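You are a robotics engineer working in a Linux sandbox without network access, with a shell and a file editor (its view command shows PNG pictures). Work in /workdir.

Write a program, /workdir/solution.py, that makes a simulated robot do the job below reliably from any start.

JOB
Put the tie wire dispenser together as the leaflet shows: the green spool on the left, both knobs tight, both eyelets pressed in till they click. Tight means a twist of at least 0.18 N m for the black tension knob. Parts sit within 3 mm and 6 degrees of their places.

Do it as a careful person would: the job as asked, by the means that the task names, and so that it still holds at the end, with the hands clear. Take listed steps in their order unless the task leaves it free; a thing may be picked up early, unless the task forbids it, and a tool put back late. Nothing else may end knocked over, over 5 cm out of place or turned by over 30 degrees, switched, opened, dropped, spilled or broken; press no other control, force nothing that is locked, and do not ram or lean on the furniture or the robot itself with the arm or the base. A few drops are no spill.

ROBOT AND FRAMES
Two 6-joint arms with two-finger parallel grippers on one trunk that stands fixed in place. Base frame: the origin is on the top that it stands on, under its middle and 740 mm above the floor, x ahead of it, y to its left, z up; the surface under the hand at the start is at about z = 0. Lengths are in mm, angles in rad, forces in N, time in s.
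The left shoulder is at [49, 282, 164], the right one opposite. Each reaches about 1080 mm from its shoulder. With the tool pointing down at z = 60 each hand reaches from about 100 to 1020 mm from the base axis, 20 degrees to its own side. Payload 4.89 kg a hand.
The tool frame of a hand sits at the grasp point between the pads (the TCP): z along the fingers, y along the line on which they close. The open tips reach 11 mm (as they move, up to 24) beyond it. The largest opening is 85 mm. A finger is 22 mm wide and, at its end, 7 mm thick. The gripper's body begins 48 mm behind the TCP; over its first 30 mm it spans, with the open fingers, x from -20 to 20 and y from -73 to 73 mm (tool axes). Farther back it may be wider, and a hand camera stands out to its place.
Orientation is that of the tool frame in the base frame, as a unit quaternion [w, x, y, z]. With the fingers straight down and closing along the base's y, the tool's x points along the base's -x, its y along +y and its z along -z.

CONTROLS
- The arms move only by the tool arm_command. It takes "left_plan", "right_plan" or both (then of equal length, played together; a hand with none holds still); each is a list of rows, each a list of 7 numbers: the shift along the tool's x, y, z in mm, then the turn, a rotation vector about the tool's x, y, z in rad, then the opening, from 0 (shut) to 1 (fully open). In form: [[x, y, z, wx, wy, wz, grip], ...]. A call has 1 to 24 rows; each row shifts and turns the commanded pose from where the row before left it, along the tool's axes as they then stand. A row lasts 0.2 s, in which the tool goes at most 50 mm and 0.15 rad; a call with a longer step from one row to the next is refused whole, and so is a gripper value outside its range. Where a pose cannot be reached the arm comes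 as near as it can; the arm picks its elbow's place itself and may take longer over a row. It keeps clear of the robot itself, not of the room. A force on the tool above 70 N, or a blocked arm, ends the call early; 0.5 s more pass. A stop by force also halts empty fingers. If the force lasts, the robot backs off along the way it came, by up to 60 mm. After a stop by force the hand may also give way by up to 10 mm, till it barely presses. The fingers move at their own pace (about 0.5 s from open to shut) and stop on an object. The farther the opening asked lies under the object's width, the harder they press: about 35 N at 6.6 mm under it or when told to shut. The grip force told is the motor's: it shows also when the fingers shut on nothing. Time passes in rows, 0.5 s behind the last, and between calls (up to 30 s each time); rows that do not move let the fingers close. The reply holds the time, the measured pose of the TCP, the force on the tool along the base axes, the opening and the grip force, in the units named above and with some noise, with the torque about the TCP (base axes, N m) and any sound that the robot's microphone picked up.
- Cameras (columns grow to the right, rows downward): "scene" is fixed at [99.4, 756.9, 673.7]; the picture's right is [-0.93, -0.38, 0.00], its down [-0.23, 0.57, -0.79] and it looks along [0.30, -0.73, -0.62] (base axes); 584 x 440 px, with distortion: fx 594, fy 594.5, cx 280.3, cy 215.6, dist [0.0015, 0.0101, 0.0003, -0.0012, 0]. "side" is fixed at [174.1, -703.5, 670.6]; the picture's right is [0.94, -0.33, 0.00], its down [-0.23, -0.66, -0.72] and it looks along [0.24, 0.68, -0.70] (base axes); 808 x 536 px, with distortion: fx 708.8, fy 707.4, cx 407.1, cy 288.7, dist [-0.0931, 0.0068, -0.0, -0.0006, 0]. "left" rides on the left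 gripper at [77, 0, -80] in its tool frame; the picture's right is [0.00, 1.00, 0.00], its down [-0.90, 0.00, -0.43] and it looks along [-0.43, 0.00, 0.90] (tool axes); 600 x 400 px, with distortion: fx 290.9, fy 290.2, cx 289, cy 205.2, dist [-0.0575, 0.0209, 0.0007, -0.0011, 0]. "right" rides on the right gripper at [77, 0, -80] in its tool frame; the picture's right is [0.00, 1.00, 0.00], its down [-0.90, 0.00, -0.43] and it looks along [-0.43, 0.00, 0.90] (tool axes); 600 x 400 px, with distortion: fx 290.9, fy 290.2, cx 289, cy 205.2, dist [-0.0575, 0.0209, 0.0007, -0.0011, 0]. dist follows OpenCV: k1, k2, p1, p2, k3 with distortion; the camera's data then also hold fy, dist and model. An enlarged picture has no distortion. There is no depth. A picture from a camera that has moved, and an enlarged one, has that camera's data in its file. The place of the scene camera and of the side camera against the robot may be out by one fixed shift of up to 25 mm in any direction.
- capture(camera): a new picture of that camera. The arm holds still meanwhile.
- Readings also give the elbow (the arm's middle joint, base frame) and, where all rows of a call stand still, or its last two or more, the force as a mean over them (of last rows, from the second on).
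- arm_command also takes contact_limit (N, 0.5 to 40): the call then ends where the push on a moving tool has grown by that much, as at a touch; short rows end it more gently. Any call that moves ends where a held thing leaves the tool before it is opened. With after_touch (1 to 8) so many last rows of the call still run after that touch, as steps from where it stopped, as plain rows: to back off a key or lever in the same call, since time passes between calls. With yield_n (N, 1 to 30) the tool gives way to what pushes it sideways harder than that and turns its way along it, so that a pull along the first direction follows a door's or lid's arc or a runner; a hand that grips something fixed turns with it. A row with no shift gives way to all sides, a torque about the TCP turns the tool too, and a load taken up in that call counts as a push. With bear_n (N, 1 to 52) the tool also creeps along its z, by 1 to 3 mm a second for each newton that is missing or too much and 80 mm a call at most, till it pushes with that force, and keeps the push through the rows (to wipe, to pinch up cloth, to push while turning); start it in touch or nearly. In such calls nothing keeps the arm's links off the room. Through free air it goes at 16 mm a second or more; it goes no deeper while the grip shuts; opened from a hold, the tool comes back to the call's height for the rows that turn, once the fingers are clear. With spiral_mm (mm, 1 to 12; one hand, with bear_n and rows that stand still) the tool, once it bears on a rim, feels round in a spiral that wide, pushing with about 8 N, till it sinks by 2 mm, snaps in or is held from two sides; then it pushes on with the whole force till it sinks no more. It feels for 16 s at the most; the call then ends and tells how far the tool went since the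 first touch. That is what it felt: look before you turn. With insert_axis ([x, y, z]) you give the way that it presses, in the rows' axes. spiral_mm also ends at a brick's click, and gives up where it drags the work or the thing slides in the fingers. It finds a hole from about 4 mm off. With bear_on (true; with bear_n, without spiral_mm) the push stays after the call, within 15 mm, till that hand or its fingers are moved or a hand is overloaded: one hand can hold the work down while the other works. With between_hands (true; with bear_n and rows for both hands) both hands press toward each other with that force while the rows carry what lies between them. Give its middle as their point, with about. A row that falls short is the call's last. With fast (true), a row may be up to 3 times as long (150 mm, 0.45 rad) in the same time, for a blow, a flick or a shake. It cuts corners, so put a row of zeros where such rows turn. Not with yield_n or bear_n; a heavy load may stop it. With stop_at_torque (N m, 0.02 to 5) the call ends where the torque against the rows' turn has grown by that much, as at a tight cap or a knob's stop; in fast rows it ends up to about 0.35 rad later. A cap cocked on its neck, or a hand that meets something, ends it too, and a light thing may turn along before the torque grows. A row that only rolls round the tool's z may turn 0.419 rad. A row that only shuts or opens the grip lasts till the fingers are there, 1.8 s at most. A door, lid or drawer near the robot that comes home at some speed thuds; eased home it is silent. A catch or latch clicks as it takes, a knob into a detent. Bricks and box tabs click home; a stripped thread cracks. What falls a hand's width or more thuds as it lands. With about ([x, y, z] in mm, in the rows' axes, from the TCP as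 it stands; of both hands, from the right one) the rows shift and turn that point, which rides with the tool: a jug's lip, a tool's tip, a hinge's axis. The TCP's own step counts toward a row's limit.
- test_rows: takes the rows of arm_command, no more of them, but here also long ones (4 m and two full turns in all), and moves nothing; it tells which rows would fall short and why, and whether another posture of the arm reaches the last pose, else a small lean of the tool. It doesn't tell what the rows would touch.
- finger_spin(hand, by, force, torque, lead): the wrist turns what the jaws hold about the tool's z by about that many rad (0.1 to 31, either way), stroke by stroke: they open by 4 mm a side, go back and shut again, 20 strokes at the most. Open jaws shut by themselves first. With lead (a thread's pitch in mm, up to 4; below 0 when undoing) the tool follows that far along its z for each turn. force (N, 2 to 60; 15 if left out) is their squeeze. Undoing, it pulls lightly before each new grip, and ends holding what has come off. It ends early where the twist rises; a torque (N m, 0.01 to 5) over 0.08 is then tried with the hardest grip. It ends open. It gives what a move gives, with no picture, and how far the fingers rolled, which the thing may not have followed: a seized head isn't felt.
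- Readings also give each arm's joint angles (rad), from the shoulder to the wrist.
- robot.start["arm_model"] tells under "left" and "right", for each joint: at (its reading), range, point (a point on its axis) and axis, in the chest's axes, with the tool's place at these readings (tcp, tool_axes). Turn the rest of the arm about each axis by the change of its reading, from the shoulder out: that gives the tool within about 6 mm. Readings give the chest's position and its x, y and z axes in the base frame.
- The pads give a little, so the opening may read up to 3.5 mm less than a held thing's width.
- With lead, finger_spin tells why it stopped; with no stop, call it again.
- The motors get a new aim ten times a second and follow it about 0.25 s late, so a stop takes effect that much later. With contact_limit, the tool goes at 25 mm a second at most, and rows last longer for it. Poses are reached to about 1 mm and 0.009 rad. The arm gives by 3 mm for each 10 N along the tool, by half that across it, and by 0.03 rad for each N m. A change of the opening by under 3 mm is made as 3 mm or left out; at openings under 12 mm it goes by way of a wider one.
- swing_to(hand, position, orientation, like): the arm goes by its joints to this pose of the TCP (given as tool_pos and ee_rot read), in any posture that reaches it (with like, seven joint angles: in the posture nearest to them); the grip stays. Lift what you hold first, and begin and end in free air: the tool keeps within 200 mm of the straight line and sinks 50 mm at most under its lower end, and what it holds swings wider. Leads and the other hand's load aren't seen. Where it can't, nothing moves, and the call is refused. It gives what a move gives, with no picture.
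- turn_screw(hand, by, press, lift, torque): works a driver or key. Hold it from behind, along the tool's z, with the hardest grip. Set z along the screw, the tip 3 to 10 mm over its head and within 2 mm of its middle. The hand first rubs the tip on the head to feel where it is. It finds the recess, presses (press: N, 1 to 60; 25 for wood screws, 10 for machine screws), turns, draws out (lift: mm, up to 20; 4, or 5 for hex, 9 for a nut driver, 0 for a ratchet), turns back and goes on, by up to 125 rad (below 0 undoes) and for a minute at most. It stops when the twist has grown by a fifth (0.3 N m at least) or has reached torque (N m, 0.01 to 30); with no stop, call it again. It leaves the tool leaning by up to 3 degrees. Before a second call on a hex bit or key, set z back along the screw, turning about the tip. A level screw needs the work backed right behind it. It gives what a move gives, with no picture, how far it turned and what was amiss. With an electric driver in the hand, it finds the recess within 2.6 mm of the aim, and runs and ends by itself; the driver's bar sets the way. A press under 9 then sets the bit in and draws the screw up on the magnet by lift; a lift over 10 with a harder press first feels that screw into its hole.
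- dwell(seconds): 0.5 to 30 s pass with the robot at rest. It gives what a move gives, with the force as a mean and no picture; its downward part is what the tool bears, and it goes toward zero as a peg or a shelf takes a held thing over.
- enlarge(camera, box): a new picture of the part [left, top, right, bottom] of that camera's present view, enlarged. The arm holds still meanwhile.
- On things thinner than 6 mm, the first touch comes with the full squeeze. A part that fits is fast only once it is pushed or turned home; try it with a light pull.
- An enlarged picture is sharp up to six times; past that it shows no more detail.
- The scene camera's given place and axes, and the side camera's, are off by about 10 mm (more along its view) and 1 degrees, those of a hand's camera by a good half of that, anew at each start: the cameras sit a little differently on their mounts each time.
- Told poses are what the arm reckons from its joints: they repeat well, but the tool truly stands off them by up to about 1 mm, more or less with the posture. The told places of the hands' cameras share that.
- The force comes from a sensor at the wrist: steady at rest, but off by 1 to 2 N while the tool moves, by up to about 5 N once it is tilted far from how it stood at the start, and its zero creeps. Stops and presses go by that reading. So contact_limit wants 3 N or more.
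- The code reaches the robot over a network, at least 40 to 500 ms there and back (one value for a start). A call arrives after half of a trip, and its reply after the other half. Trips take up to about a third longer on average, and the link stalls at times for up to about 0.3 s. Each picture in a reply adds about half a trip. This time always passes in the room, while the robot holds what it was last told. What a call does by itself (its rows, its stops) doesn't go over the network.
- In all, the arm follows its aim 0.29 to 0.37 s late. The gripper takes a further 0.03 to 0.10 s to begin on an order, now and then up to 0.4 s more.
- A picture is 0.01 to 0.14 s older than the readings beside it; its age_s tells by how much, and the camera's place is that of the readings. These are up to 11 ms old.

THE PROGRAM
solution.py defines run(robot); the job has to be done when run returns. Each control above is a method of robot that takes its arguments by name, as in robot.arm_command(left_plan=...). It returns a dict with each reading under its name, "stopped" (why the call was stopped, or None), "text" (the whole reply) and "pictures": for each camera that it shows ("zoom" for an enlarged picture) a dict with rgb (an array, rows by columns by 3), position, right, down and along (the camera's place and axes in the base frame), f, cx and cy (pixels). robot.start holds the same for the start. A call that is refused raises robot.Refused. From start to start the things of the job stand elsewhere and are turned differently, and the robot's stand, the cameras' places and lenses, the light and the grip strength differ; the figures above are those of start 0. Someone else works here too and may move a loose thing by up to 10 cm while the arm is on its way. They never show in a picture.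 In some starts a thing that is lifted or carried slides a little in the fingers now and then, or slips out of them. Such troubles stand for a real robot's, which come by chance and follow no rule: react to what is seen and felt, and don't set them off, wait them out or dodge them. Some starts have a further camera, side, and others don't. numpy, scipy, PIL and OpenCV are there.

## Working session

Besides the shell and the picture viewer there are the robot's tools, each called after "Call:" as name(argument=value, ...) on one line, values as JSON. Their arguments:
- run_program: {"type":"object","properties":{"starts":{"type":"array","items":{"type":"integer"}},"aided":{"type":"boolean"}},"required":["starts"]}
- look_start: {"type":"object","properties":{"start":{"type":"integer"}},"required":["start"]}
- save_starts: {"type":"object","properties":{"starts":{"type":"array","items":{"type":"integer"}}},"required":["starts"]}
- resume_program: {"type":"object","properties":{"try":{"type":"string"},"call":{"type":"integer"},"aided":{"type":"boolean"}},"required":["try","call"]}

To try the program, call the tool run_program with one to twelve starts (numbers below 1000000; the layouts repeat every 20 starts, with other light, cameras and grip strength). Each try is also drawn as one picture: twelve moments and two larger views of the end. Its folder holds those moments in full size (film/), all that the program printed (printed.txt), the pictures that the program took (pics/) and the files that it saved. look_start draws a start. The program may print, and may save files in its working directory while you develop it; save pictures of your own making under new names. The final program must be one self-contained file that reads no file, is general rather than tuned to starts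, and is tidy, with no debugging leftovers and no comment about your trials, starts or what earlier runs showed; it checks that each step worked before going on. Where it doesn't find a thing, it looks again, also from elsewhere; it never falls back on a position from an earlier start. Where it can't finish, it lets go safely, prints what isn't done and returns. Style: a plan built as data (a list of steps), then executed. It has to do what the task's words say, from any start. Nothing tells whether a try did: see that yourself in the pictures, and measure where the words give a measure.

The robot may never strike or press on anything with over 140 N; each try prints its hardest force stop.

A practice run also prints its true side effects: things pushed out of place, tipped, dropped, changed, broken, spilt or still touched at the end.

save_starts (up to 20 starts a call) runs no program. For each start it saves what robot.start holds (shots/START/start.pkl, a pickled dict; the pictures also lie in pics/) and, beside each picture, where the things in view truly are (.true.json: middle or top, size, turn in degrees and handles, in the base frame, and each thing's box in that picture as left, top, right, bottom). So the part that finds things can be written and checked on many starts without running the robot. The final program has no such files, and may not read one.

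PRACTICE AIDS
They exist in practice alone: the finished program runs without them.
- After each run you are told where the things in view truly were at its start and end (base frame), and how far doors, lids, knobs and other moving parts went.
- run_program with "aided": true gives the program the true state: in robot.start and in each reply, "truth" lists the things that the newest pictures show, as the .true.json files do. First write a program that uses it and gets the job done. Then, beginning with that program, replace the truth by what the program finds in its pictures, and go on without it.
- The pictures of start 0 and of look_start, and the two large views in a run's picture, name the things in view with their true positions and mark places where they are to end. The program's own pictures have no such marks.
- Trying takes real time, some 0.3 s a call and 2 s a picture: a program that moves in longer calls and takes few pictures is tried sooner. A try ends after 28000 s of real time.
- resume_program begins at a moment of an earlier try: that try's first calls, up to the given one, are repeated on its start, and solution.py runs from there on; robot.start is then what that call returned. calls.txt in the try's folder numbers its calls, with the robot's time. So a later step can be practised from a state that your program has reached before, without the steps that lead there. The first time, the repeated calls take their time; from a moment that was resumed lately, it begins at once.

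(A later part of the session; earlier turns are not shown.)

```bash
cd /workdir && cat src/20_parts.py src/35_finding.py src/70_plan.py
```

```text
# ---------------------------------------------------------------------------
# The dispenser's parts, the work board and the gripper
# ---------------------------------------------------------------------------
@dataclass(frozen=True, eq=False)
class Kind:
    """A sort of part. Its origin is the middle of the body that the fingers take, z its axis."""
    name: str
    shape: Shape
    width: float        # across that body
    height: float       # of that body
    stand: float        # of the origin over a top that the part stands on
    colour: str
    count: int
    reversible: bool = True


def ring(radius, height, bore, spacing):
    return Shape([(0, 0, -height / 2, height / 2, radius)], spacing=spacing,
                 rims=[(0, 0, -height / 2, bore), (0, 0, height / 2, bore)])


SPOOL = Shape([(0, 0, -25, -22, 27.4), (0, 0, -22, 22, 26.4), (0, 0, 22, 25, 27.4)],
              rims=[(0, 0, -25, 7.5), (0, 0, 25, 7.5)], spacing=4)
EYELET_HOLE_Y, LEG_Y = 48.0, 72.0
PAD = Kind("brake pad", ring(20.78, 8.4, 6.3, 2.8), 42, 9, 4.5, "cork", 2)
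GREEN_SPOOL = Kind("green spool", SPOOL, 54.8, 50, 25, "green", 1)
BARE_SPOOL = Kind("bare spool", SPOOL, 54.8, 50, 25, "grey", 1)
COLLAR = Kind("thrust collar", ring(12.87, 11.4, 6.4, 2), 26, 12, 6, "blue", 2)
KNOB = Kind("tension knob", Shape([(0, 0, -5, 5, 15.65), (0, 0, -10.5, -5, 9.3)],
                                  rims=[(0, 0, 5.5, 15.15), (0, 0, 5.5, 4.8), (0, 0, -10.5, 5)], spacing=2.2),
            31.6, 11, 10.5, "black", 2, False)
EYELET = Kind("guide eyelet", Shape([(0, 0, -4.5, 4.5, 9), (0, 0, -12, -4.5, 4.75)],
                                    rims=[(0, 0, 5, 8.5), (0, 0, 5, 3.75)], spacing=1.5),
              18, 10, 12, "white", 2, False)
BRIDGE = Kind("guide bridge", Shape([(0, s * LEG_Y, -54, -4, 5) for s in (-1, 1)], [(-11, 11, -84, 84, -4, 4)],
                                    [(0, s * EYELET_HOLE_Y, z, 5.4) for s in (-1, 1) for z in (-4, 4)], 4),
              22, 8, 54, "grey", 1, False)
KINDS = (GREEN_SPOOL, BARE_SPOOL, PAD, COLLAR, BRIDGE, KNOB, EYELET)

# Foot and board share one frame: its origin lies on the board under the middle of the foot.
SPINDLE_X, SPINDLE_Y, SPINDLE_TOP = 27.3, 48.0, 95.0
SOCKET_X, BOARD_TOP = -41.7, 14.0
FOOT = Shape(
    [rod for s in (-1, 1) for rod in ((SOCKET_X, s * LEG_Y, 15.5, 30.8, 10.75),
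                                      (SPINDLE_X, s * SPINDLE_Y, 15.5, 82.8, 5.9),
                                      (SPINDLE_X, s * SPINDLE_Y, 84.8, 94, 3.9))],
    [(-63.85, 63.85, -93.73, 93.73, 1, 14.7)],
    [rim for s in (-1, 1) for rim in ((SOCKET_X, s * LEG_Y, 30.8, 5.9),
                                      (SPINDLE_X, s * SPINDLE_Y, SPINDLE_TOP, 3))])
SOCKETS = Shape(FOOT.rods[::3], rims=[(SOCKET_X, s * LEG_Y, 30.8, 5.9) for s in (-1, 1)], spacing=1.5)
BOARD = Shape(boxes=[(-160, 140, -430, 430, -BOARD_TOP, 0), (-73, 73, -103, 103, 0, 6),
                     (73, 107, -379.5, -200.5, 0, 14), (-17, 17, -337, -233, 0, 7.5)], spacing=8)
SHEET, SHEET_LEAN = Shape(boxes=[(0, 0.5, -210, 210, 0, 306)], spacing=6), 0.524
LEAFLET = Shape(boxes=[(-4, 170, -215, 215, -20, 312)], spacing=15)
BEHIND_BOARD = Shape(boxes=[(-20, 170, -350, 350, -20, 312)], spacing=15)
MAST = Shape(boxes=[(-130, 80, -45, 45, 0, 120), (-130, 25, -45, 45, 0, 900)], spacing=15)
TABLE = Shape(boxes=[(-400, 900, -1200, 1200, -100, 0)], spacing=900)
WALL = Shape(boxes=[(380, 700, -1200, 1200, 0, 1500)], spacing=900)
ARM_BASES = Shape([(60, y, 0, 20, 80) for y in (-420, 420)])


@dataclass(eq=False)
class Thing:
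    """A solid at a place; kind is set where it is one of the parts."""
    shape: Shape
    pose: Pose
    kind: Kind = None

    def moved(self, pose):
        return Thing(self.shape, pose, self.kind)

    def hides(self, points, eye, grow=-0.15):
        return self.shape.hides(self.pose.local(points), self.pose.local(eye), grow)

    @cached_property
    def points(self):
        return self.pose.world(self.shape.points)

    @cached_property
    def middle(self):
        return self.pose.world(self.shape.middle)

    def distance(self, points, enough=np.inf):
        """Signed distances of points from the solid; those over enough may be given too small."""
        local = self.pose.local(points)
        result = (np.abs(local - self.shape.middle) - self.shape.half).max(-1)
        near = result < enough
        if near.any():
            result[near] = self.shape.distance(local[near])
        return result

    def gap(self, other, enough):
        """The distance from another thing, up to enough."""
        if norm(self.middle - other.middle) - norm(self.shape.half) - norm(other.shape.half) > enough:
            return enough
        return min(self.distance(other.points, enough).min(), other.distance(self.points, enough).min(), enough)

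    def edges(self, eye):
        """Points and tangents of the edges that face the eye."""
        local_eye = self.pose.local(eye)
        points, tangents = self.shape.outline(local_eye)
        shown = ~self.shape.hides(points, local_eye)
        return self.pose.world(points[shown]), tangents[shown] @ self.pose.R.T


def part_at(kind, pose):
    return Thing(kind.shape, pose, kind)


MAX_OPENING, PAD_HALF, PAD_LENGTH = 85.0, 11.0, 37.5
CAMERA = Pose([77, 0, -80], np.array([[0, 1, 0], [-0.9023, 0, -0.4311], [-0.4311, 0, 0.9023]]).T)
CAMERA_PITCH = 0.4456       # the pitch of the tool at which its camera looks straight down


def tip(opening):
    """How far the fingertips reach beyond the TCP."""
    return np.sqrt(57.3 ** 2 - (opening / 2 - 6) ** 2) - 33.1


@lru_cache(None)
def fingers(opening):
    """Both fingers in the tool frame, pads first."""
    y, z = opening / 2, tip(opening)
    links = [(PAD_HALF, y, y + 7.5, z - PAD_LENGTH, z),
             (PAD_HALF, y + 7, y + 14, z - PAD_LENGTH, z - 6),
             (14, y + 7, y + 23, z - PAD_LENGTH, z - 22),
             (20, y, y + 32, z - 58, z - PAD_LENGTH)]
    return Shape(boxes=[(-x, x, s * y0, s * y1, z0, z1) for x, y0, y1, z0, z1 in links for s in (-1, 1)],
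                 spacing=3.5)


HAND = Shape([(0, 0, -142, -102, 43)],
             [(-22, 22, -30, 30, -102, -48), (-20, 20, -70, 70, -100, -52),
              (62, 102, -24, 24, -114, -72), (38, 70, -16, 16, -142, -105), (-58, -28, -22, 22, -122, -78)],
             spacing=12)


# ---------------------------------------------------------------------------
# Finding things in pictures
# ---------------------------------------------------------------------------
# Ranges of lightness, red over green, and blue, against the wood of the board.
COLOURS = {
    "cork": [(-1.6, 0.15, -0.7), (0.2, 0.48, -0.15)],
    "blue": [(-2.0, -1.6, 0.72), (0.6, -0.4, 2.4)],
    "green": [(-2.0, -2.2, 0.2), (0.3, -0.62, 1.1)],
    "black": [(-2.4, -0.42, 0.0), (0.2, 0.03, 0.62)],
    "white": [(-0.75, -0.42, -0.03), (1.2, 0.02, 0.6)],
    "grey": [(-1.6, -0.48, 0.12), (1.0, -0.06, 0.7)],
    "cloth": [(-1.6, 0.42, -1.1), (0.4, 1.2, -0.3)],
}
CELL = 1.5
GRID = np.dstack(np.meshgrid(np.arange(40, 720, CELL), np.arange(-800, 800, CELL), [22.0])).astype(np.float32)
GOOD_MATCH = 0.6


def coloured(tones, colour):
    low, high = COLOURS[colour]
    return ((tones >= low) & (tones <= high)).all(-1)


def from_above(view):
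    """The picture's tones laid out on GRID, and where it shows any."""
    pixels = view.project(GRID)
    return view.sample(view.tones, pixels), view.shows(pixels)


def patches(mask, least_area):
    """The smallest rectangle (middle, sides, yaw) around each large patch of a mask on GRID."""
    mask = cv2.morphologyEx(mask.astype(np.uint8), cv2.MORPH_OPEN, np.ones((7, 7)))
    for contour in cv2.findContours(mask, cv2.RETR_EXTERNAL, cv2.CHAIN_APPROX_SIMPLE)[0]:
        if cv2.contourArea(contour) * CELL ** 2 > least_area:
            middle, sides, degrees = cv2.minAreaRect(GRID[contour[:, 0, 1], contour[:, 0, 0], :2])
            yield middle, np.array(sides), np.radians(degrees)


def find_foot(view):
    """The foot, roughly, as a red oblong of its size; None if the picture shows none."""
    tones, shown = from_above(view)
    redness = tones[..., 1] + 0.4 * tones[..., 2]
    guesses = []
    for level in np.median(redness[shown]) + np.arange(0.2, 0.7, 0.1):
        for middle, sides, yaw in patches(shown & (redness > level), 15000):
            if norm(np.sort(sides) - [130, 190]) < 35:
                yaw += np.pi / 2 * (sides[0] > sides[1])
                guesses += [Thing(FOOT, Pose([*middle, BOARD_TOP], rot(UP * (yaw + half)))) for half in (0, np.pi)]
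    fits = [fit(foot, [view], (5, 4, 3, 2), (0, 0, 0.3, FIXED, FIXED, 0)) for foot in guesses]
    return max((foot for foot in fits if view.match(foot) > 0.4), key=view.match, default=None)


def find_leaflet(views, board):
    """The leaflet on its stand behind the board, as a solid to keep clear of; failing that, all the room there."""
    guesses = [Thing(SHEET, board.pose @ Pose([170, y, -BOARD_TOP], rot(UP * yaw) @ rot(Y_AXIS * SHEET_LEAN)))
               for y in range(-180, 181, 30) for yaw in (-0.06, -0.03, 0, 0.03, 0.06)]
    fits = [fit(sheet, views, (8, 6, 4, 3), (0, 0, 1, FIXED, 1, 0))
            for view in views for sheet in sweep(view, guesses, 20, 3, 3)]
    sheet = max(fits, key=lambda sheet: mean_match(sheet, views), default=None)
    if sheet and mean_match(sheet, views) > 0.7:
        return Thing(LEAFLET, sheet.pose)
    return Thing(BEHIND_BOARD, guesses[len(guesses) // 2].pose)


def wood_tone(view, foot):
    """The board's tone in this picture, against which colours are judged."""
    spots = np.array([(x, y, 0) for x in range(-150, 131, 20) for y in range(-410, 411, 20) if abs(y) > 110])
    pixels = view.project(foot.pose.world(spots))
    return np.median(view.sample(view.tones, pixels[view.shows(pixels)][None])[0], axis=0)


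def find_heaps(view, foot):
    """Boxes around the heaps of cloth that the picture shows."""
    tones, shown = from_above(view)
    shown &= foot.shape.distance(foot.pose.local(GRID)) > 30
    return [Thing(Shape(boxes=[(-x, x, -y, y, 0, 45), (25 - x, x - 25, 25 - y, y - 25, 0, 130)], spacing=20),
                  Pose([*middle, 0], rot(UP * yaw)))
            for middle, sides, yaw in patches(shown & coloured(tones, "cloth"), 8000) for x, y in [sides / 2]]


def on_grid(view, points):
    """The cells of GRID at which the points show."""
    eye = view.camera.p
    crossings = eye + (points - eye) * (GRID[0, 0, 2] - eye[2]) / np.minimum(points[:, 2:] - eye[2], -1)
    return np.round((crossings - GRID[0, 0])[:, :2] / CELL).astype(np.int32)


def near_edges(things, view, width):
    """Where on GRID the things' edges show."""
    mask = np.zeros(GRID.shape[:2], np.uint8)
    for thing in things:
        points, tangents = thing.edges(view.camera.p)
        ends = np.stack([on_grid(view, points + s * tangents) for s in (-8, 8)], 1)
        cv2.polylines(mask, list(ends), False, 1, int(width / CELL))
    return mask > 0


def round_leads(kind, view, board):
    """Places where a patch of a round part's colour and size stands out from board or table, each with its merit."""
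    def share(mask, widths):
        return cv2.blur((mask & shown).astype(np.float32), (int(widths * kind.width / CELL) | 1,) * 2)

    tones, shown = from_above(view)
    corners = board.pose.world([(*BOARD.boxes[0, :2][[0, 1], ends], 0) for ends in ((0, 0), (0, 1), (1, 1), (1, 0))])
    on_board = cv2.fillConvexPoly(np.zeros(shown.shape, np.uint8), on_grid(view, corners), 1) > 0
    wood, table = (np.median(tones[shown & where], axis=0) if (shown & where).any() else 0
                   for where in (on_board, ~on_board & coloured(tones, "grey")))
    levels = np.clip((tones - np.where(on_board[..., None], wood, table)) * 60 + 128, 0, 255).astype(np.uint8)
    contrast = (levels.astype(np.float32) - cv2.medianBlur(levels, 2 * int(1.3 * kind.width) + 1)) / 60
    mask = coloured(tones, kind.colour)
    dark = coloured(tones, "black") & (norm(contrast) > 0.2) & (on_board | (contrast[..., 0] < 0))
    if kind.colour == "white":
        mask &= contrast[..., 0] > 0.12
    elif kind.colour == "cork":
        mask &= board.shape.distance(board.pose.local(GRID + [0, 0, 2])) > 2.1
    elif kind is KNOB:
        mask = dark
    elif kind.shape is SPOOL:
        mask = dark | coloured(tones, "green")
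    merit = share(mask, 0.8) - 1.5 * share(mask, 2.0)
    if kind.shape is SPOOL:
        greenness = np.minimum(3 * share(coloured(tones, "green"), 1.5), 0.2)
        merit = share(mask, 1.0) - share(mask, 2.4) + (greenness if kind is GREEN_SPOOL else -greenness)
    merit = cv2.GaussianBlur(merit, (0, 0), 2)
    peaks = (merit > 0.12) & (merit == cv2.dilate(merit, np.ones((int(1.2 * kind.width / CELL) | 1,) * 2)))
    return [(m, part_at(kind, Pose(p))) for m, p in zip(merit[peaks], GRID[peaks])]


def bar_leads(view, fixtures):
    """Places and bearings of long straight edges beside something grey, each with its merit."""
    tones, shown = from_above(view)
    unknown = cv2.erode(shown.astype(np.uint8), np.ones((5, 5))).astype(bool) & ~near_edges(fixtures, view, 7)
    grey = cv2.dilate(coloured(tones, "grey").astype(np.uint8), np.ones((5, 5))) > 0
    leads = []
    for channel in (0, 2):
        levels = np.clip(tones[..., channel] * 130 + 140, 0, 255).astype(np.uint8)
        segments = cv2.createLineSegmentDetector().detect(levels)[0]
        for a, b in [] if segments is None else segments.reshape(-1, 2, 2):
            if 40 < norm(b - a) * CELL < 190:
                column, row = np.clip(line(a, b, 2)[0], 0, np.array(grey.shape[::-1]) - 1).astype(int).T
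                share = np.mean((unknown & grey)[row, column])
                if share > 0.6:
                    axes = rot(UP * np.arctan2(a[0] - b[0], b[1] - a[1]))
                    leads.append((share * norm(b - a) * CELL / 170,
                                  part_at(BRIDGE, Pose(GRID[row, column].mean(0), axes))))
    return leads


def attitudes(lead, view):
    """The ways in which a part might lie where a lead shows."""
    kind, pixel = lead.kind, view.project(lead.pose.p)
    if kind is BRIDGE:
        bearing = np.arctan2(-lead.pose.R[0, 1], lead.pose.R[1, 1])
        rolls = [0, 180] + [s * r for s in (-1, 1) for r in (25, 45, 57, 68, 80, 92, 110)]
        return [lead.moved(Pose(view.on_level(pixel, 20 + 45 * max(np.cos(roll), 0)),
                                rot(UP * (bearing + yaw)) @ rot(X_AXIS * pitch) @ rot(Y_AXIS * roll)))
                for roll in np.radians(rolls) for pitch in (-0.14, 0, 0.14) for yaw in (-0.03, 0, 0.03)]
    count = 110 if kind.reversible else 220
    z = np.linspace(1, 0 if kind.reversible else -1, count)
    bearing = np.arange(count) * np.pi * (3 - 5 ** 0.5)
    axes = np.column_stack([np.sqrt(1 - z * z) * np.cos(bearing), np.sqrt(1 - z * z) * np.sin(bearing), z])
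    return [lead.moved(Pose(lead.pose.p, turn_onto(UP, axis))) for axis in axes]


def colour_agrees(part, view):
    """Whether the part's surface shows, and in its colour."""
    kind, eye = part.kind, view.camera.p
    if kind is BRIDGE:
        skin = [line([x, -80, z], [x, 80, z], 5)[0] for x, z in ((11, 0), (-11, 0), (7, 4), (-7, 4), (0, -4))]
    elif kind.shape is SPOOL:
        skin = [circle(0, 0, z, 26.4, 36)[0] for z in (-12, 0, 12)]
    else:
        skin = [circle(0, 0, s * kind.height / 2, 0.38 * kind.width, 24)[0] for s in (-1, 1)]
        skin += [circle(0, 0, 0, kind.width / 2, 24)[0]]
    points = part.pose.world(np.concatenate(skin))
    for screen, grow in [(part, -0.15)] + [(screen, 1.0) for screen in view.screens]:
        points = points[~screen.hides(points, eye, grow)]
    pixels = view.project(points)
    pixels = pixels[view.shows(pixels)]
    facing = abs(part.pose.z @ unit(eye - part.pose.p))
    if len(pixels) < 8 or kind.shape is SPOOL and facing > 0.982 or kind is PAD and facing < 0.35:
        return False
    tones = view.sample(view.tones, pixels[None])[0]
    if kind is BARE_SPOOL:
        return np.mean(coloured(tones, GREEN_SPOOL.colour)) < 0.05
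    return np.mean(coloured(tones, kind.colour)) > (0.55 if kind is BRIDGE else 0.35)


def mean_match(thing, views):
    return np.mean([view.match(thing) for view in views])


def fineness(kind):
    """The size of a sweep's cells for this kind, and the reaches of the fit that follows."""
    cell = 1.6 if kind is BRIDGE else kind.shape.radius / 22
    return cell, np.array([3, 2, 1.5, 1, 1, 0.7, 0.7]) * np.clip(cell, 0.7, 1.3)


def recognise(guesses, views, span):
    """The part as it best fits the views, starting from the guesses; None if they don't bear it out.

    A part that may as well be standing upright is taken to be so.
    """
    def merit(part):
        sunk = -min(part.points[:, 2].min(), *(screen.distance(part.points, 0).min() for screen in views[0].screens))
        return mean_match(part, views) - 0.02 * max(sunk - 9, 0)

    kind = guesses[0].kind
    cell, reaches = fineness(kind)
    sightings = [fit(guess, [view], reaches[:5]) for view in views for guess in sweep(view, guesses, span, cell, 7)]
    fits = [fit(triangulate(sighting, views, 15, cell), views, reaches[1:]) for sighting in sightings]
    if not fits:
        return None
    best = max(fits, key=merit)
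    if kind.reversible and best.pose.z[2] < 0:
        best = best.moved(best.pose @ Pose(R=rot(X_AXIS * np.pi)))
    if best.pose.z[2] > 0.85:
        level = turn_onto(best.pose.z, UP) @ best.pose.R
        top = best.pose.world([0, 0, kind.height / 2])
        upright = fit(best.moved(Pose(top - UP * kind.height / 2, level)), views, reaches, (0, 0, 0, FIXED, FIXED, 0))
        if merit(upright) > merit(best) - (0.09 if len(views) == 1 else 0.03):
            best = upright
    if min(view.match(best) for view in views) > GOOD_MATCH - 0.08 and merit(best) > GOOD_MATCH:
        return best if any(colour_agrees(best, view) for view in views) else None
    return None


def refit(thing, view, span, stiffness, axes=np.eye(3), yaws=(0,)):
    """The best fit of a thing whose place is known to within span, its turn about the third axis to within yaws."""
    cell, reaches = fineness(thing.kind or BRIDGE)
    guesses = [thing.moved(Pose(thing.pose.p, rot(axes[:, 2] * yaw) @ thing.pose.R)) for yaw in yaws]
    weights = axes @ np.diag(np.add(stiffness[:3], 0.3)) @ axes.T
    starts = [thing]
    for seen in sweep(view, guesses, span, min(cell, 0.8), 3):
        ray = seen.pose.p - view.camera.p
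        depth = (thing.pose.p - seen.pose.p) @ weights @ ray / (ray @ weights @ ray)
        starts.append(thing.moved(seen.pose.shifted(ray * depth)))
    return max((fit(start, [view], reaches[1:], stiffness, axes) for start in starts), key=view.match)


def fit_held(part, view):
    """A part in the fingers, which may have slid down or swung between them; None if the view doesn't bear it out."""
    def tried(slides, swings, stiffness):
        pivot = view.tool @ Pose([0, 0, 15])
        swung = [pivot @ Pose(R=rot(Y_AXIS * swing)) @ pivot.inverse() @ part.pose for swing in swings]
        return [refit(part.moved(pose.shifted(-UP * slide)), view, 10, (stiffness,) * 3 + (10, 0.5, 10), view.tool.R)
                for pose in swung for slide in slides]

    def merit(seen):
        shift, swing = seen.pose.gap(part.pose)
        return view.match(seen) - 0.002 * shift - 0.1 * np.sqrt(swing)

    best = max(tried([0], (0, -0.1, 0.1), 3), key=merit)
    if view.match(best) < 0.76 or np.any(np.greater(best.pose.gap(part.pose), (3, 0.15))):
        best = max([best] + tried((0, 6, 12, 18), np.linspace(-0.75, 0.75, 9), 0.4), key=merit)
    return best if view.match(best) > (0.45 if part.kind is BRIDGE else 0.6) else None


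def come_to_rest(part, supports, eye):
    """The part moved along the line of sight onto what bears it, if that takes but a few millimetres."""
    gap = min(support.distance(part.points).min() for support in supports) - 0.2
    ray = part.pose.p - eye
    return part.moved(part.pose.shifted(ray * gap / -ray[2])) if -7 < gap < 3 else part


# ---------------------------------------------------------------------------
# The plan
# ---------------------------------------------------------------------------
SIDES = (("left", 1), ("right", -1))
ATTEMPTS = 8


@dataclass(frozen=True)
class Step:
    name: str
    action: object
    seat: Seat = None


def on_spindle(kind, side, height, drop):
    return Seat(kind, Pose([SPINDLE_X, side * SPINDLE_Y, height]), SPINDLE_TOP + kind.stand - height, drop)


def build_plan():
    """The leaflet's steps, in its order."""
    bridge = Seat(BRIDGE, Pose([SOCKET_X, 0, 70]), 15, guide=Thing(SOCKETS, Pose()))
    plan = [Step("look the bench over", Fitter.survey)]
    plan += [Step(f"{name} brake pad", Fitter.place, on_spindle(PAD, side, 20.5, 39)) for name, side in SIDES]
    plan += [Step("green spool on the left", Fitter.place, on_spindle(GREEN_SPOOL, 1, 50, 6)),
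             Step("bare spool on the right", Fitter.place, on_spindle(BARE_SPOOL, -1, 50, 6))]
    collars = {side: on_spindle(COLLAR, side, 81, 6) for _, side in SIDES}
    plan += [Step(f"{name} thrust collar", Fitter.place, collars[side]) for name, side in SIDES]
    for name, side in SIDES:
        knob = replace(on_spindle(KNOB, side, 97.5, 0), proud=10.5, guide=part_at(COLLAR, collars[side].pose))
        plan += [Step(f"{name} knob started", Fitter.place, knob), Step(f"{name} knob tight", Fitter.tighten, knob)]
    plan += [Step("guide bridge", Fitter.place, bridge)]
    for name, side in SIDES:
        eyelet = Seat(EYELET, Pose([SOCKET_X, side * EYELET_HOLE_Y, 79]), 7, 0, 3.5, part_at(BRIDGE, bridge.pose))
        plan += [Step(f"{name} eyelet set in", Fitter.place, eyelet),
                 Step(f"{name} eyelet clicked home", Fitter.press_home, eyelet)]
    return plan + [Step("hands clear", Fitter.clear_hands)]


def carry_out(fitter, step, troubles):
    """Does a step, taking it up afresh after each mishap; tells whether it got done."""
    for attempt in range(ATTEMPTS):
        try:
            if attempt:
                fitter.recover()
            step.action(fitter, *[step.seat] if step.seat else [])
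            return True
        except troubles as trouble:
            print(f"{step.name}: {trouble}")
    return False


def run(robot):
    fitter, plan = Fitter(robot), build_plan()
    troubles = (Mishap, robot.Refused, ValueError, cv2.error)       # the last two from a fit that breaks down
    for index, step in enumerate(plan):
        if not carry_out(fitter, step, troubles):
            for ending in (Step("let go", Fitter.recover), plan[-1]):
                carry_out(fitter, ending, troubles)
            print("Not done:", ", ".join(step.name for step in plan[index:-1]))
            return
    print("The dispenser is put together.")
```

```bash
cd /workdir && cat dev/hook.py dev/lim.py dev/ed.py dev/z2.py dev/z3.py; ls runs | tail -30
```

```text
# ======== development hook ========
import pickle as _pk, time as _tm, traceback as _tb, os as _os, io as _io, builtins as _bi
np.set_printoptions(precision=1,suppress=True,linewidth=220)
_G=globals(); _S={'n':0,'call':0,'t':0,'depth':0,'truth':[],'f':None,'ind':0}
def _log(*a):
    if _S['f'] is None: _S['f']=open('log.txt','w')
    _bi.print('%6.1f'%_S['t'],' '*_S['ind'],*a,file=_S['f'],flush=True)
def print(*a): _log('PRINT',*a); _bi.print('%.0f'%_S['t'],*a)
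def _d(x):
    if isinstance(x,Pose): return '%s z%s'%(x.p,np.array2string(x.z,precision=3))
    if isinstance(x,Thing): return '<%s %s>'%(x.kind.name if x.kind else 'thing',_d(x.pose))
    if isinstance(x,Hand): return x.name
    if isinstance(x,Seat): return '<seat %s %+d>'%(x.kind.name,x.pose.p[1])
    if isinstance(x,Kind): return x.name
    if isinstance(x,Grip): return '<%s tau %.0f held %s>'%(x.face,np.degrees(x.tilt),_d(x.held))
    if isinstance(x,Goal): return 'OTHER' if x is OTHER_HAND else 'ELSEWHERE' if x is ELSEWHERE else '<goal %s>'%x.poses[0].p
    if isinstance(x,Pick): return '<pick %s %s open %.0f %s cost %.1f>'%(x.hand.name,_d(x.grip),x.opening,_d(x.goal),x.cost)
    if isinstance(x,Placing): return '<placing %s drop %.0f>'%(x.pose.p,x.drop)
    if isinstance(x,View): return 'view'
    if isinstance(x,(list,tuple)): return '[%s]'%', '.join(map(_d,x)) if len(x)<4 else '[%d]'%len(x)
    if isinstance(x,float): return '%.2f'%x
    return str(x)[:60]
class _P(_pk.Pickler):
    def persistent_id(s,o):
        if isinstance(o,Kind): return ('K',KINDS.index(o))
        if isinstance(o,Shape):
            for i,k in enumerate(KINDS):
                if o is k.shape: return ('S',i)
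            for n in ('FOOT','BOARD','HAND'):
                if o is _G[n]: return ('G',n)
            return ('N',o.rods.tolist(),o.boxes.reshape(-1,6).tolist(),o.spacing)
        if isinstance(o,View):
            p=dict(o.picture); p['rgb']=cv2.imencode('.png',p['rgb'])[1]
            return ('V',p,(o.mount.p,o.mount.R),o.reference,o.screens,getattr(o,'tool',None))
        if isinstance(o,Thing): return ('T',o.shape,o.pose,o.kind)
        if isinstance(o,Pose): return ('P',o.p.tolist(),o.R.tolist())
_vi=View.__init__
def _init(s,picture,mount=Pose(),reference=(0,0,0),screens=()):
    _vi(s,picture,mount,reference,screens); s.picture,s.mount,s.reference=picture,mount,reference
View.__init__=_init
def _draw(v,things,text):
    im=(255*(v.picture['rgb'][...,::-1]/255.)**.7).astype(np.uint8).copy()
    for t,c in things:
        for u in v.outline(t)[1]: cv2.circle(im,tuple((u*16).astype(int)),18,c,-1,cv2.LINE_AA,4)
    cv2.putText(im,text,(4,24),0,.7,(0,255,255),2); return im
def _true(t):
    if not t.kind: return ''
    c=t.middle; L=[x for x in _S['truth'] if t.kind.name.split()[-1] in x['name'] and 'centre' in x]
    if not L: return ''
    x=min(L,key=lambda x:norm(np.array(x['centre'])-c)); return 'err %s tilt %.0f/%s'%(c-x['centre'],np.degrees(angle(t.pose.z,UP)),x.get('tilt'))
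def _vision(name):
    f=_G[name]
    def g(*a,**k):
        _S['depth']+=1; t0=_tm.process_time()
        try: r=f(*a,**k)
        finally: _S['depth']-=1
        if _S['depth']==0:
            _S['n']+=1; n=_S['n']; views=a[1] if isinstance(a[1],list) else [a[1]]; g0=a[0][0] if isinstance(a[0],list) else a[0]
            t=r[0] if isinstance(r,tuple) else r
            _log('#%03d'%n,name,_d(g0),'->',_d(t),*(['m',' '.join('%.2f'%v.match(t) for v in views),_true(t)] if t else []),_d(r[1]) if isinstance(r,tuple) else '','%.1fs'%(_tm.process_time()-t0))
            b=_io.BytesIO(); _P(b).dump((name,a,k,r,_S['truth'])); open('v%03d.pkl'%n,'wb').write(b.getvalue())
            cv2.imwrite('v%03d.jpg'%n,_draw(views[-1],[(t,(0,255,0))] if t else [(g0,(0,0,255))],'%d %s %s'%(n,name,g0.kind.name if g0.kind else '')))
        return r
    _G[name]=g
for _n in ('recognise','refit','fit_held','calibrate'): _vision(_n)
def _trace(cls,name):
    f=getattr(cls,name)
    def g(s,*a,**k):
        _log('>',name,*map(_d,a)); _S['ind']+=1
        try: r=f(s,*a,**k)
        except Exception as e: _log('!',type(e).__name__,e); raise
        finally: _S['ind']-=1
        if r is not None: _log('<',name,_d(r))
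        return r
    setattr(cls,name,g)
for _c in (Bench,Fitter):
    for _n,_f in list(vars(_c).items()):
        if callable(_f) and _n not in ('__init__','other','mounted','things','space','look','missing','go_to','park','seat_goal','free_spots','staging_goal','try_travel','as_held','follow_leads','look_closely'): _trace(_c,_n)
class _Robot:
    def __init__(s,r): s._r=r; s.start=r.start; s.Refused=r.Refused
    def __getattr__(s,n):
        f=getattr(s._r,n)
        def g(**k):
            _S['call']+=1
            try: r=f(**k)
            except s.Refused as e: _log('c%d'%_S['call'],n,'REFUSED',e); raise
            _S['t']=r.get('time',_S['t']); _S['truth']=r.get('truth') or _S['truth']
            h='left' if 'left_plan' in k or k.get('hand')=='left' else 'right'; o={a:b for a,b in k.items() if 'plan' not in a}
            if n=='test_rows':
                if 'short' in r['text']: _log('c%d'%_S['call'],r['text'][:200])
            elif n!='enlarge':
                _log('c%d'%_S['call'],h[0].upper(),len(k.get(h+'_plan',[])) or n,o or '',np.array(r[h+'_tool_pos']),'F',np.array(r[h+'_ft_force']),'Tz %.3f'%r[h+'_ft_torque'][2],'w',r[h+'_grip_width'],'g',r[h+'_grip_force'],'j6 %.2f'%r[h+'_joint angles'][-1],r.get('heard') or '',r.get('stopped') or '',
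                     r['text'].split('\n')[0][:300] if n!='arm_command' or 'spiral_mm' in k else '')
            if _S['t']>_LIMIT: raise SystemExit
            return r
        return g
_LIMIT=2500; _run=run
def run(robot):
    try: _run(_Robot(robot))
    except SystemExit: print('dev time limit')
    except Exception: _log(_tb.format_exc()); _bi.print(_tb.format_exc()[-900:])
_LIMIT=2200
def sub(f,a,b,n=1):
    p='src/'+f if not f.startswith('dev') else f
    import glob
    p=glob.glob(p+'*')[0]
    s=open(p).read()
    assert s.count(a)>=1,('missing',f,a[:60])
    assert n==0 or s.count(a)==n,('count',f,s.count(a),a[:60])
    open(p,'w').write(s.replace(a,b))
def between(f,a,b,new):
    import glob
    p=glob.glob('src/'+f+'*')[0]; s=open(p).read(); i=s.index(a); j=s.index(b,i) if b else len(s)
    open(p,'w').write(s[:i]+new+s[j:])
exec(open('/workdir/dev/ld.py').read())
import os
for d in sorted(glob.glob('runs/02[1457]_start*')):
    if not os.path.exists(d+'/log.txt'): continue
    L=open(d+'/log.txt').read().split('\n'); out=[]
    for i,l in enumerate(L):
        m=re.search(r'> measure_dispenser (\w+) <seat guide bridge',l)
        if not m: continue
        n=int(re.search(r'#(\d+)',L[i+1]).group(1)); name,a,k,r,tr=ld(d[5:],n); v=a[1]
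        hn=max(int(x) for x in re.findall(r'#(\d+) fit_held','\n'.join(L[:i]))); h=ld(d[5:],hn)
        F=np.array([round((r.pose.p[0]-25)/50)*50+25,round((r.pose.p[1]-30)/50)*50+30,14]); pts=v.outline(r)[0]; ys=r.pose.local(pts)[:,1]
        yaw=lambda R:(np.degrees(np.arctan2(R[1,0],R[0,0]))+45)%90-45
        t=[x for x in L[i:i+8] if 'contact_limit' in x][0]; z=re.search(r'\[ *([\d.-]+) +([\d.-]+) +([\d.-]+) *\]',t)
        sp=[x for x in L[i:i+9] if 'spiral' in x]
        out.append('%s %s tooly %4.0f st %4.0f n %2d/%2d err %s yaw %5.2f(%5.2f) held-tool %5.2f m %.2f z %s %s'%(d[5:],m.group(1)[0],np.degrees(np.arctan2(v.tool.R[1,0],v.tool.R[0,0])),v.tool.local(h[3].pose.p)[0],(ys>0).sum(),(ys<0).sum(),(r.pose.p-F).round(1),yaw(r.pose.R),yaw(a[0].pose.R),yaw(h[3].pose.R)-yaw(v.tool.R),v.match(r),z.group(3),'SP' if sp else ''))
    print('\n'.join(out))
import re,glob,sys,collections
C=collections.defaultdict(collections.Counter)
for f in sorted(glob.glob('runs/%s_start*/log.txt'%sys.argv[1])):
    kind=None
    for l in open(f):
        m=re.search(r'> put_in \w+ <seat ([a-z ]+) ',l)
        if m: kind=m.group(1); n=sp=0; ind=l.index('>'); continue
        if kind:
            if '> measure_dispenser' in l: n+=1
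            if 'spiral' in l: sp+=1
            if '>' in l[:ind+1] or 'PRINT' in l: C[kind][n,sp,'X' if 'PRINT' in l else '']+=1; kind=None
for k,c in C.items(): print(k,dict(c))
024_start332
024_start334
024_start335
024_start337
025_start314
025_start354
025_start374
025_start394
025_start409
025_start412
025_start413
025_start415
025_start416
025_start417
025_start418
025_start419
026_start1012
026_start1013
026_start1014
026_start1015
026_start1016
026_start1017
026_start1018
026_start1019
026_start1020
026_start1021
026_start1022
026_start1023
027_start1012
027_start1032
```

```bash
cd /workdir && python dev/z2.py 2>&1 | tail -70; python dev/z3.py '02[1457]'
```

```text
021_start0 r tooly  -90 st    0 n 65/88 err [-0.2 -1.7  0.1] yaw -0.61(-0.51) held-tool -0.19 m 0.84 z 118.3 
021_start0 r tooly  -90 st    0 n 62/88 err [ 0.2 -1.6  0.1] yaw -0.65(-0.51) held-tool -0.33 m 0.85 z 118.1 SP
021_start11 l tooly   90 st    0 n 88/49 err [-1.9 -0.4  0.2] yaw  0.54( 0.42) held-tool  0.26 m 0.84 z 116.7 
021_start11 l tooly   90 st    0 n 88/48 err [-1.9 -0.2  0.2] yaw  0.43( 0.42) held-tool  0.36 m 0.84 z 104.3 
021_start13 r tooly  -90 st    0 n 85/88 err [-0.5 -1.1 -0.2] yaw -0.70(-0.35) held-tool -0.17 m 0.80 z 104. 
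021_start18 r tooly  -90 st    0 n 81/89 err [-0.7 -0.3  0.6] yaw -0.83(-0.40) held-tool -0.28 m 0.82 z 108.7 
021_start2 l tooly   89 st  -25 n 88/26 err [-1.1 -1.1  0.3] yaw -0.56(-0.48) held-tool -0.09 m 0.82 z 117.5 
021_start2 l tooly   90 st  -25 n 88/19 err [-1.3 -0.7  0.3] yaw -0.49(-0.48) held-tool -0.16 m 0.77 z 118.4 SP
021_start204 l tooly   90 st  -26 n 88/ 0 err [-0.2 -0.5  0.3] yaw  0.30( 0.17) held-tool  0.07 m 0.63 z 106. 
021_start207 l tooly   90 st  -47 n 88/ 0 err [ 0.4 -0.  -0.1] yaw  0.01(-0.16) held-tool  0.04 m 0.63 z 121.7 
021_start207 l tooly   90 st  -47 n 88/ 0 err [ 0.3  0.  -0.1] yaw  0.19(-0.16) held-tool  0.03 m 0.61 z 121.9 SP
021_start209 l tooly   90 st  -25 n 88/ 0 err [-0.5 -2.6 -0.4] yaw -0.55(-0.19) held-tool -0.47 m 0.58 z 103.5 
021_start211 l tooly   90 st  -25 n 88/14 err [-2.1  0.8  0.1] yaw  0.27( 0.36) held-tool  0.22 m 0.77 z 103.4 
021_start220 r tooly  -90 st   -0 n 50/89 err [-0.2  0.3 -0.5] yaw -0.22( 0.02) held-tool -0.09 m 0.81 z 103.6 
021_start225 l tooly   90 st  -45 n 88/ 0 err [ 0.1 -0.8 -0.1] yaw -0.01(-0.14) held-tool  0.03 m 0.64 z 103.3 
021_start8 l tooly   90 st  -25 n 89/13 err [-0.6 -0.2 -0.5] yaw -0.09( 0.13) held-tool  0.40 m 0.71 z 103.2 
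024_start312 l tooly   90 st  -25 n 88/ 0 err [-2.6  0.4  0.4] yaw -0.26( 0.61) held-tool  0.23 m 0.58 z 104.8 
024_start313 r tooly  -90 st   -1 n 89/88 err [-0.2  0.5  0.2] yaw -0.67(-0.14) held-tool -0.09 m 0.82 z 118.6 
024_start313 r tooly  -90 st   -1 n 88/88 err [-0.4  0.5  0.2] yaw -0.65(-0.14) held-tool -0.05 m 0.81 z 118.3 SP

024_start315 l tooly   90 st  -25 n 88/44 err [ 0.1 -2.5 -0.2] yaw -0.29(-0.13) held-tool -0.09 m 0.84 z 105.8 
024_start316 r tooly  -90 st    0 n 83/89 err [-0.5  1.6 -0.3] yaw  0.08( 0.12) held-tool  0.06 m 0.84 z 104.1 
024_start317 l tooly   90 st  -25 n 88/ 0 err [ 1.3 -0.1  0. ] yaw -0.14(-0.13) held-tool  0.12 m 0.66 z 116.5 
024_start317 l tooly   90 st  -25 n 88/ 0 err [ 1.4 -0.1  0. ] yaw -0.15(-0.13) held-tool -0.05 m 0.66 z 117.2 SP
024_start318 r tooly  -90 st   -0 n 78/89 err [ 0.5 -0.1 -0.1] yaw -0.43(-0.02) held-tool -0.15 m 0.78 z 104.4 
024_start319 r tooly  -90 st   -0 n 61/88 err [-1.1  0.9 -0.1] yaw  0.01( 0.12) held-tool  0.18 m 0.78 z 104.7 
024_start332 l tooly   90 st  -25 n 88/ 0 err [ 0.2 -0.9 -1.1] yaw -0.03( 0.08) held-tool -0.09 m 0.53 z 102. 
024_start334 l tooly   90 st  -24 n 89/ 0 err [ 0.9 -0.7 -1.1] yaw -0.46(-0.28) held-tool -0.11 m 0.60 z 118.3 
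024_start334 l tooly   90 st  -25 n 89/ 0 err [ 1.  -0.8 -1.1] yaw -0.34(-0.28) held-tool -0.13 m 0.61 z 118.4 SP
024_start335 l tooly   90 st  -25 n 89/44 err [-1.6  0.7 -0.5] yaw  0.05( 0.27) held-tool -0.08 m 0.86 z 102.7 
024_start337 l tooly   90 st  -24 n 88/51 err [-1.   1.2 -0.2] yaw  0.07( 0.26) held-tool  0.09 m 0.86 z 104.5 
025_start314 l tooly   90 st  -26 n 88/ 0 err [-1.7  0.2  0.2] yaw -0.01( 0.10) held-tool  0.01 m 0.64 z 104.2 
025_start354 l tooly   89 st  -26 n 88/ 8 err [-1.5 -0.9 -0.8] yaw -0.65(-0.33) held-tool -0.34 m 0.69 z 102.5 
025_start374 l tooly   90 st  -25 n 88/ 0 err [ 2.  -0.7 -0.6] yaw -0.03( 0.02) held-tool  0.03 m 0.64 z 115.8 
025_start374 l tooly   90 st  -25 n 88/ 0 err [ 2.4 -0.2 -0.6] yaw  0.23( 0.02) held-tool -0.10 m 0.64 z 117.6 SP
025_start394 l tooly   89 st  -45 n 88/ 0 err [ 1.  -1.7 -0.2] yaw -0.59(-0.36) held-tool -0.13 m 0.62 z 118.4 
025_start394 l tooly   89 st  -45 n 88/ 0 err [ 0.9 -1.6 -0.2] yaw -0.62(-0.36) held-tool -0.17 m 0.61 z 118. SP
025_start409 l tooly   90 st  -25 n 89/30 err [-0.8 -1.8  0.2] yaw -0.77(-0.51) held-tool -0.22 m 0.85 z 116.8 
025_start409 l tooly   90 st  -25 n 89/28 err [-0.9 -1.5  0.2] yaw -0.76(-0.51) held-tool -0.20 m 0.84 z 103.5 
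025_start412 l tooly   90 st  -25 n 88/ 0 err [-0.4 -0.1 -0.2] yaw  0.14( 0.12) held-tool  0.18 m 0.57 z 104.3 
025_start413 r tooly  -90 st   -0 n 89/88 err [-0.  -0.8  0.7] yaw -0.72(-0.30) held-tool -0.12 m 0.82 z 104.2 
025_start415 l tooly   90 st  -25 n 89/32 err [-1.   0.7  0.2] yaw -0.14( 0.24) held-tool  0.09 m 0.87 z 103.9 
025_start416 r tooly  -90 st    1 n 89/88 err [-0.8 -0.6  0.7] yaw -0.96(-0.25) held-tool  0.09 m 0.73 z 121.8 
025_start416 r tooly  -90 st    1 n 89/88 err [-0.9 -1.   0.7] yaw -1.00(-0.25) held-tool  0.02 m 0.72 z 121.5 SP
025_start417 l tooly   90 st  -27 n 88/10 err [-0.2  0.3 -0.3] yaw -0.30(-0.02) held-tool -0.30 m 0.67 z 118. 
025_start417 l tooly   90 st  -27 n 89/ 0 err [ 0.1  0.2 -0.3] yaw -0.12(-0.02) held-tool -0.27 m 0.61 z 104.6 
025_start418 r tooly  -90 st    1 n 89/89 err [-0.1 -0.1  0.3] yaw -0.45(-0.27) held-tool -0.05 m 0.84 z 104.8 
025_start419 r tooly  -90 st   -0 n 80/88 err [-0.7  0.1 -0.8] yaw -0.27( 0.12) held-tool -0.17 m 0.80 z 104.3 
027_start1012 l tooly   89 st  -25 n 88/10 err [ 0.1 -3.1  0.3] yaw -0.94(-0.62) held-tool -0.16 m 0.76 z 118.9 
027_start1012 l tooly   89 st  -25 n 88/ 0 err [-0.1 -3.1  0.3] yaw -1.04(-0.62) held-tool -0.34 m 0.60 z 119.6 SP
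027_start1032 l tooly   90 st  -25 n 88/12 err [-0.8 -0.5  0. ] yaw -0.72(-0.42) held-tool -0.35 m 0.71 z 116.2 
027_start1032 l tooly   90 st  -25 n 88/12 err [-1.  -0.7  0. ] yaw -0.81(-0.42) held-tool -0.39 m 0.71 z 103.9 
brake pad {(2, 0, ''): 13, (2, 1, ''): 22, (1, 0, ''): 39, (2, 0, 'X'): 1, (3, 2, ''): 1}
green spool {(1, 0, ''): 36, (0, 0, 'X'): 2, (2, 0, ''): 1, (2, 1, ''): 1}
bare spool {(1, 0, ''): 36, (2, 1, ''): 1, (0, 0, 'X'): 2, (2, 0, ''): 1}
thrust collar {(1, 0, ''): 73, (2, 1, ''): 2}
tension knob {(1, 0, ''): 74}
guide bridge {(2, 1, ''): 10, (0, 0, 'X'): 1, (2, 0, ''): 4, (1, 0, ''): 23}
guide eyelet {(1, 0, ''): 60, (2, 0, ''): 10, (2, 1, ''): 4, (0, 0, 'X'): 1}
```

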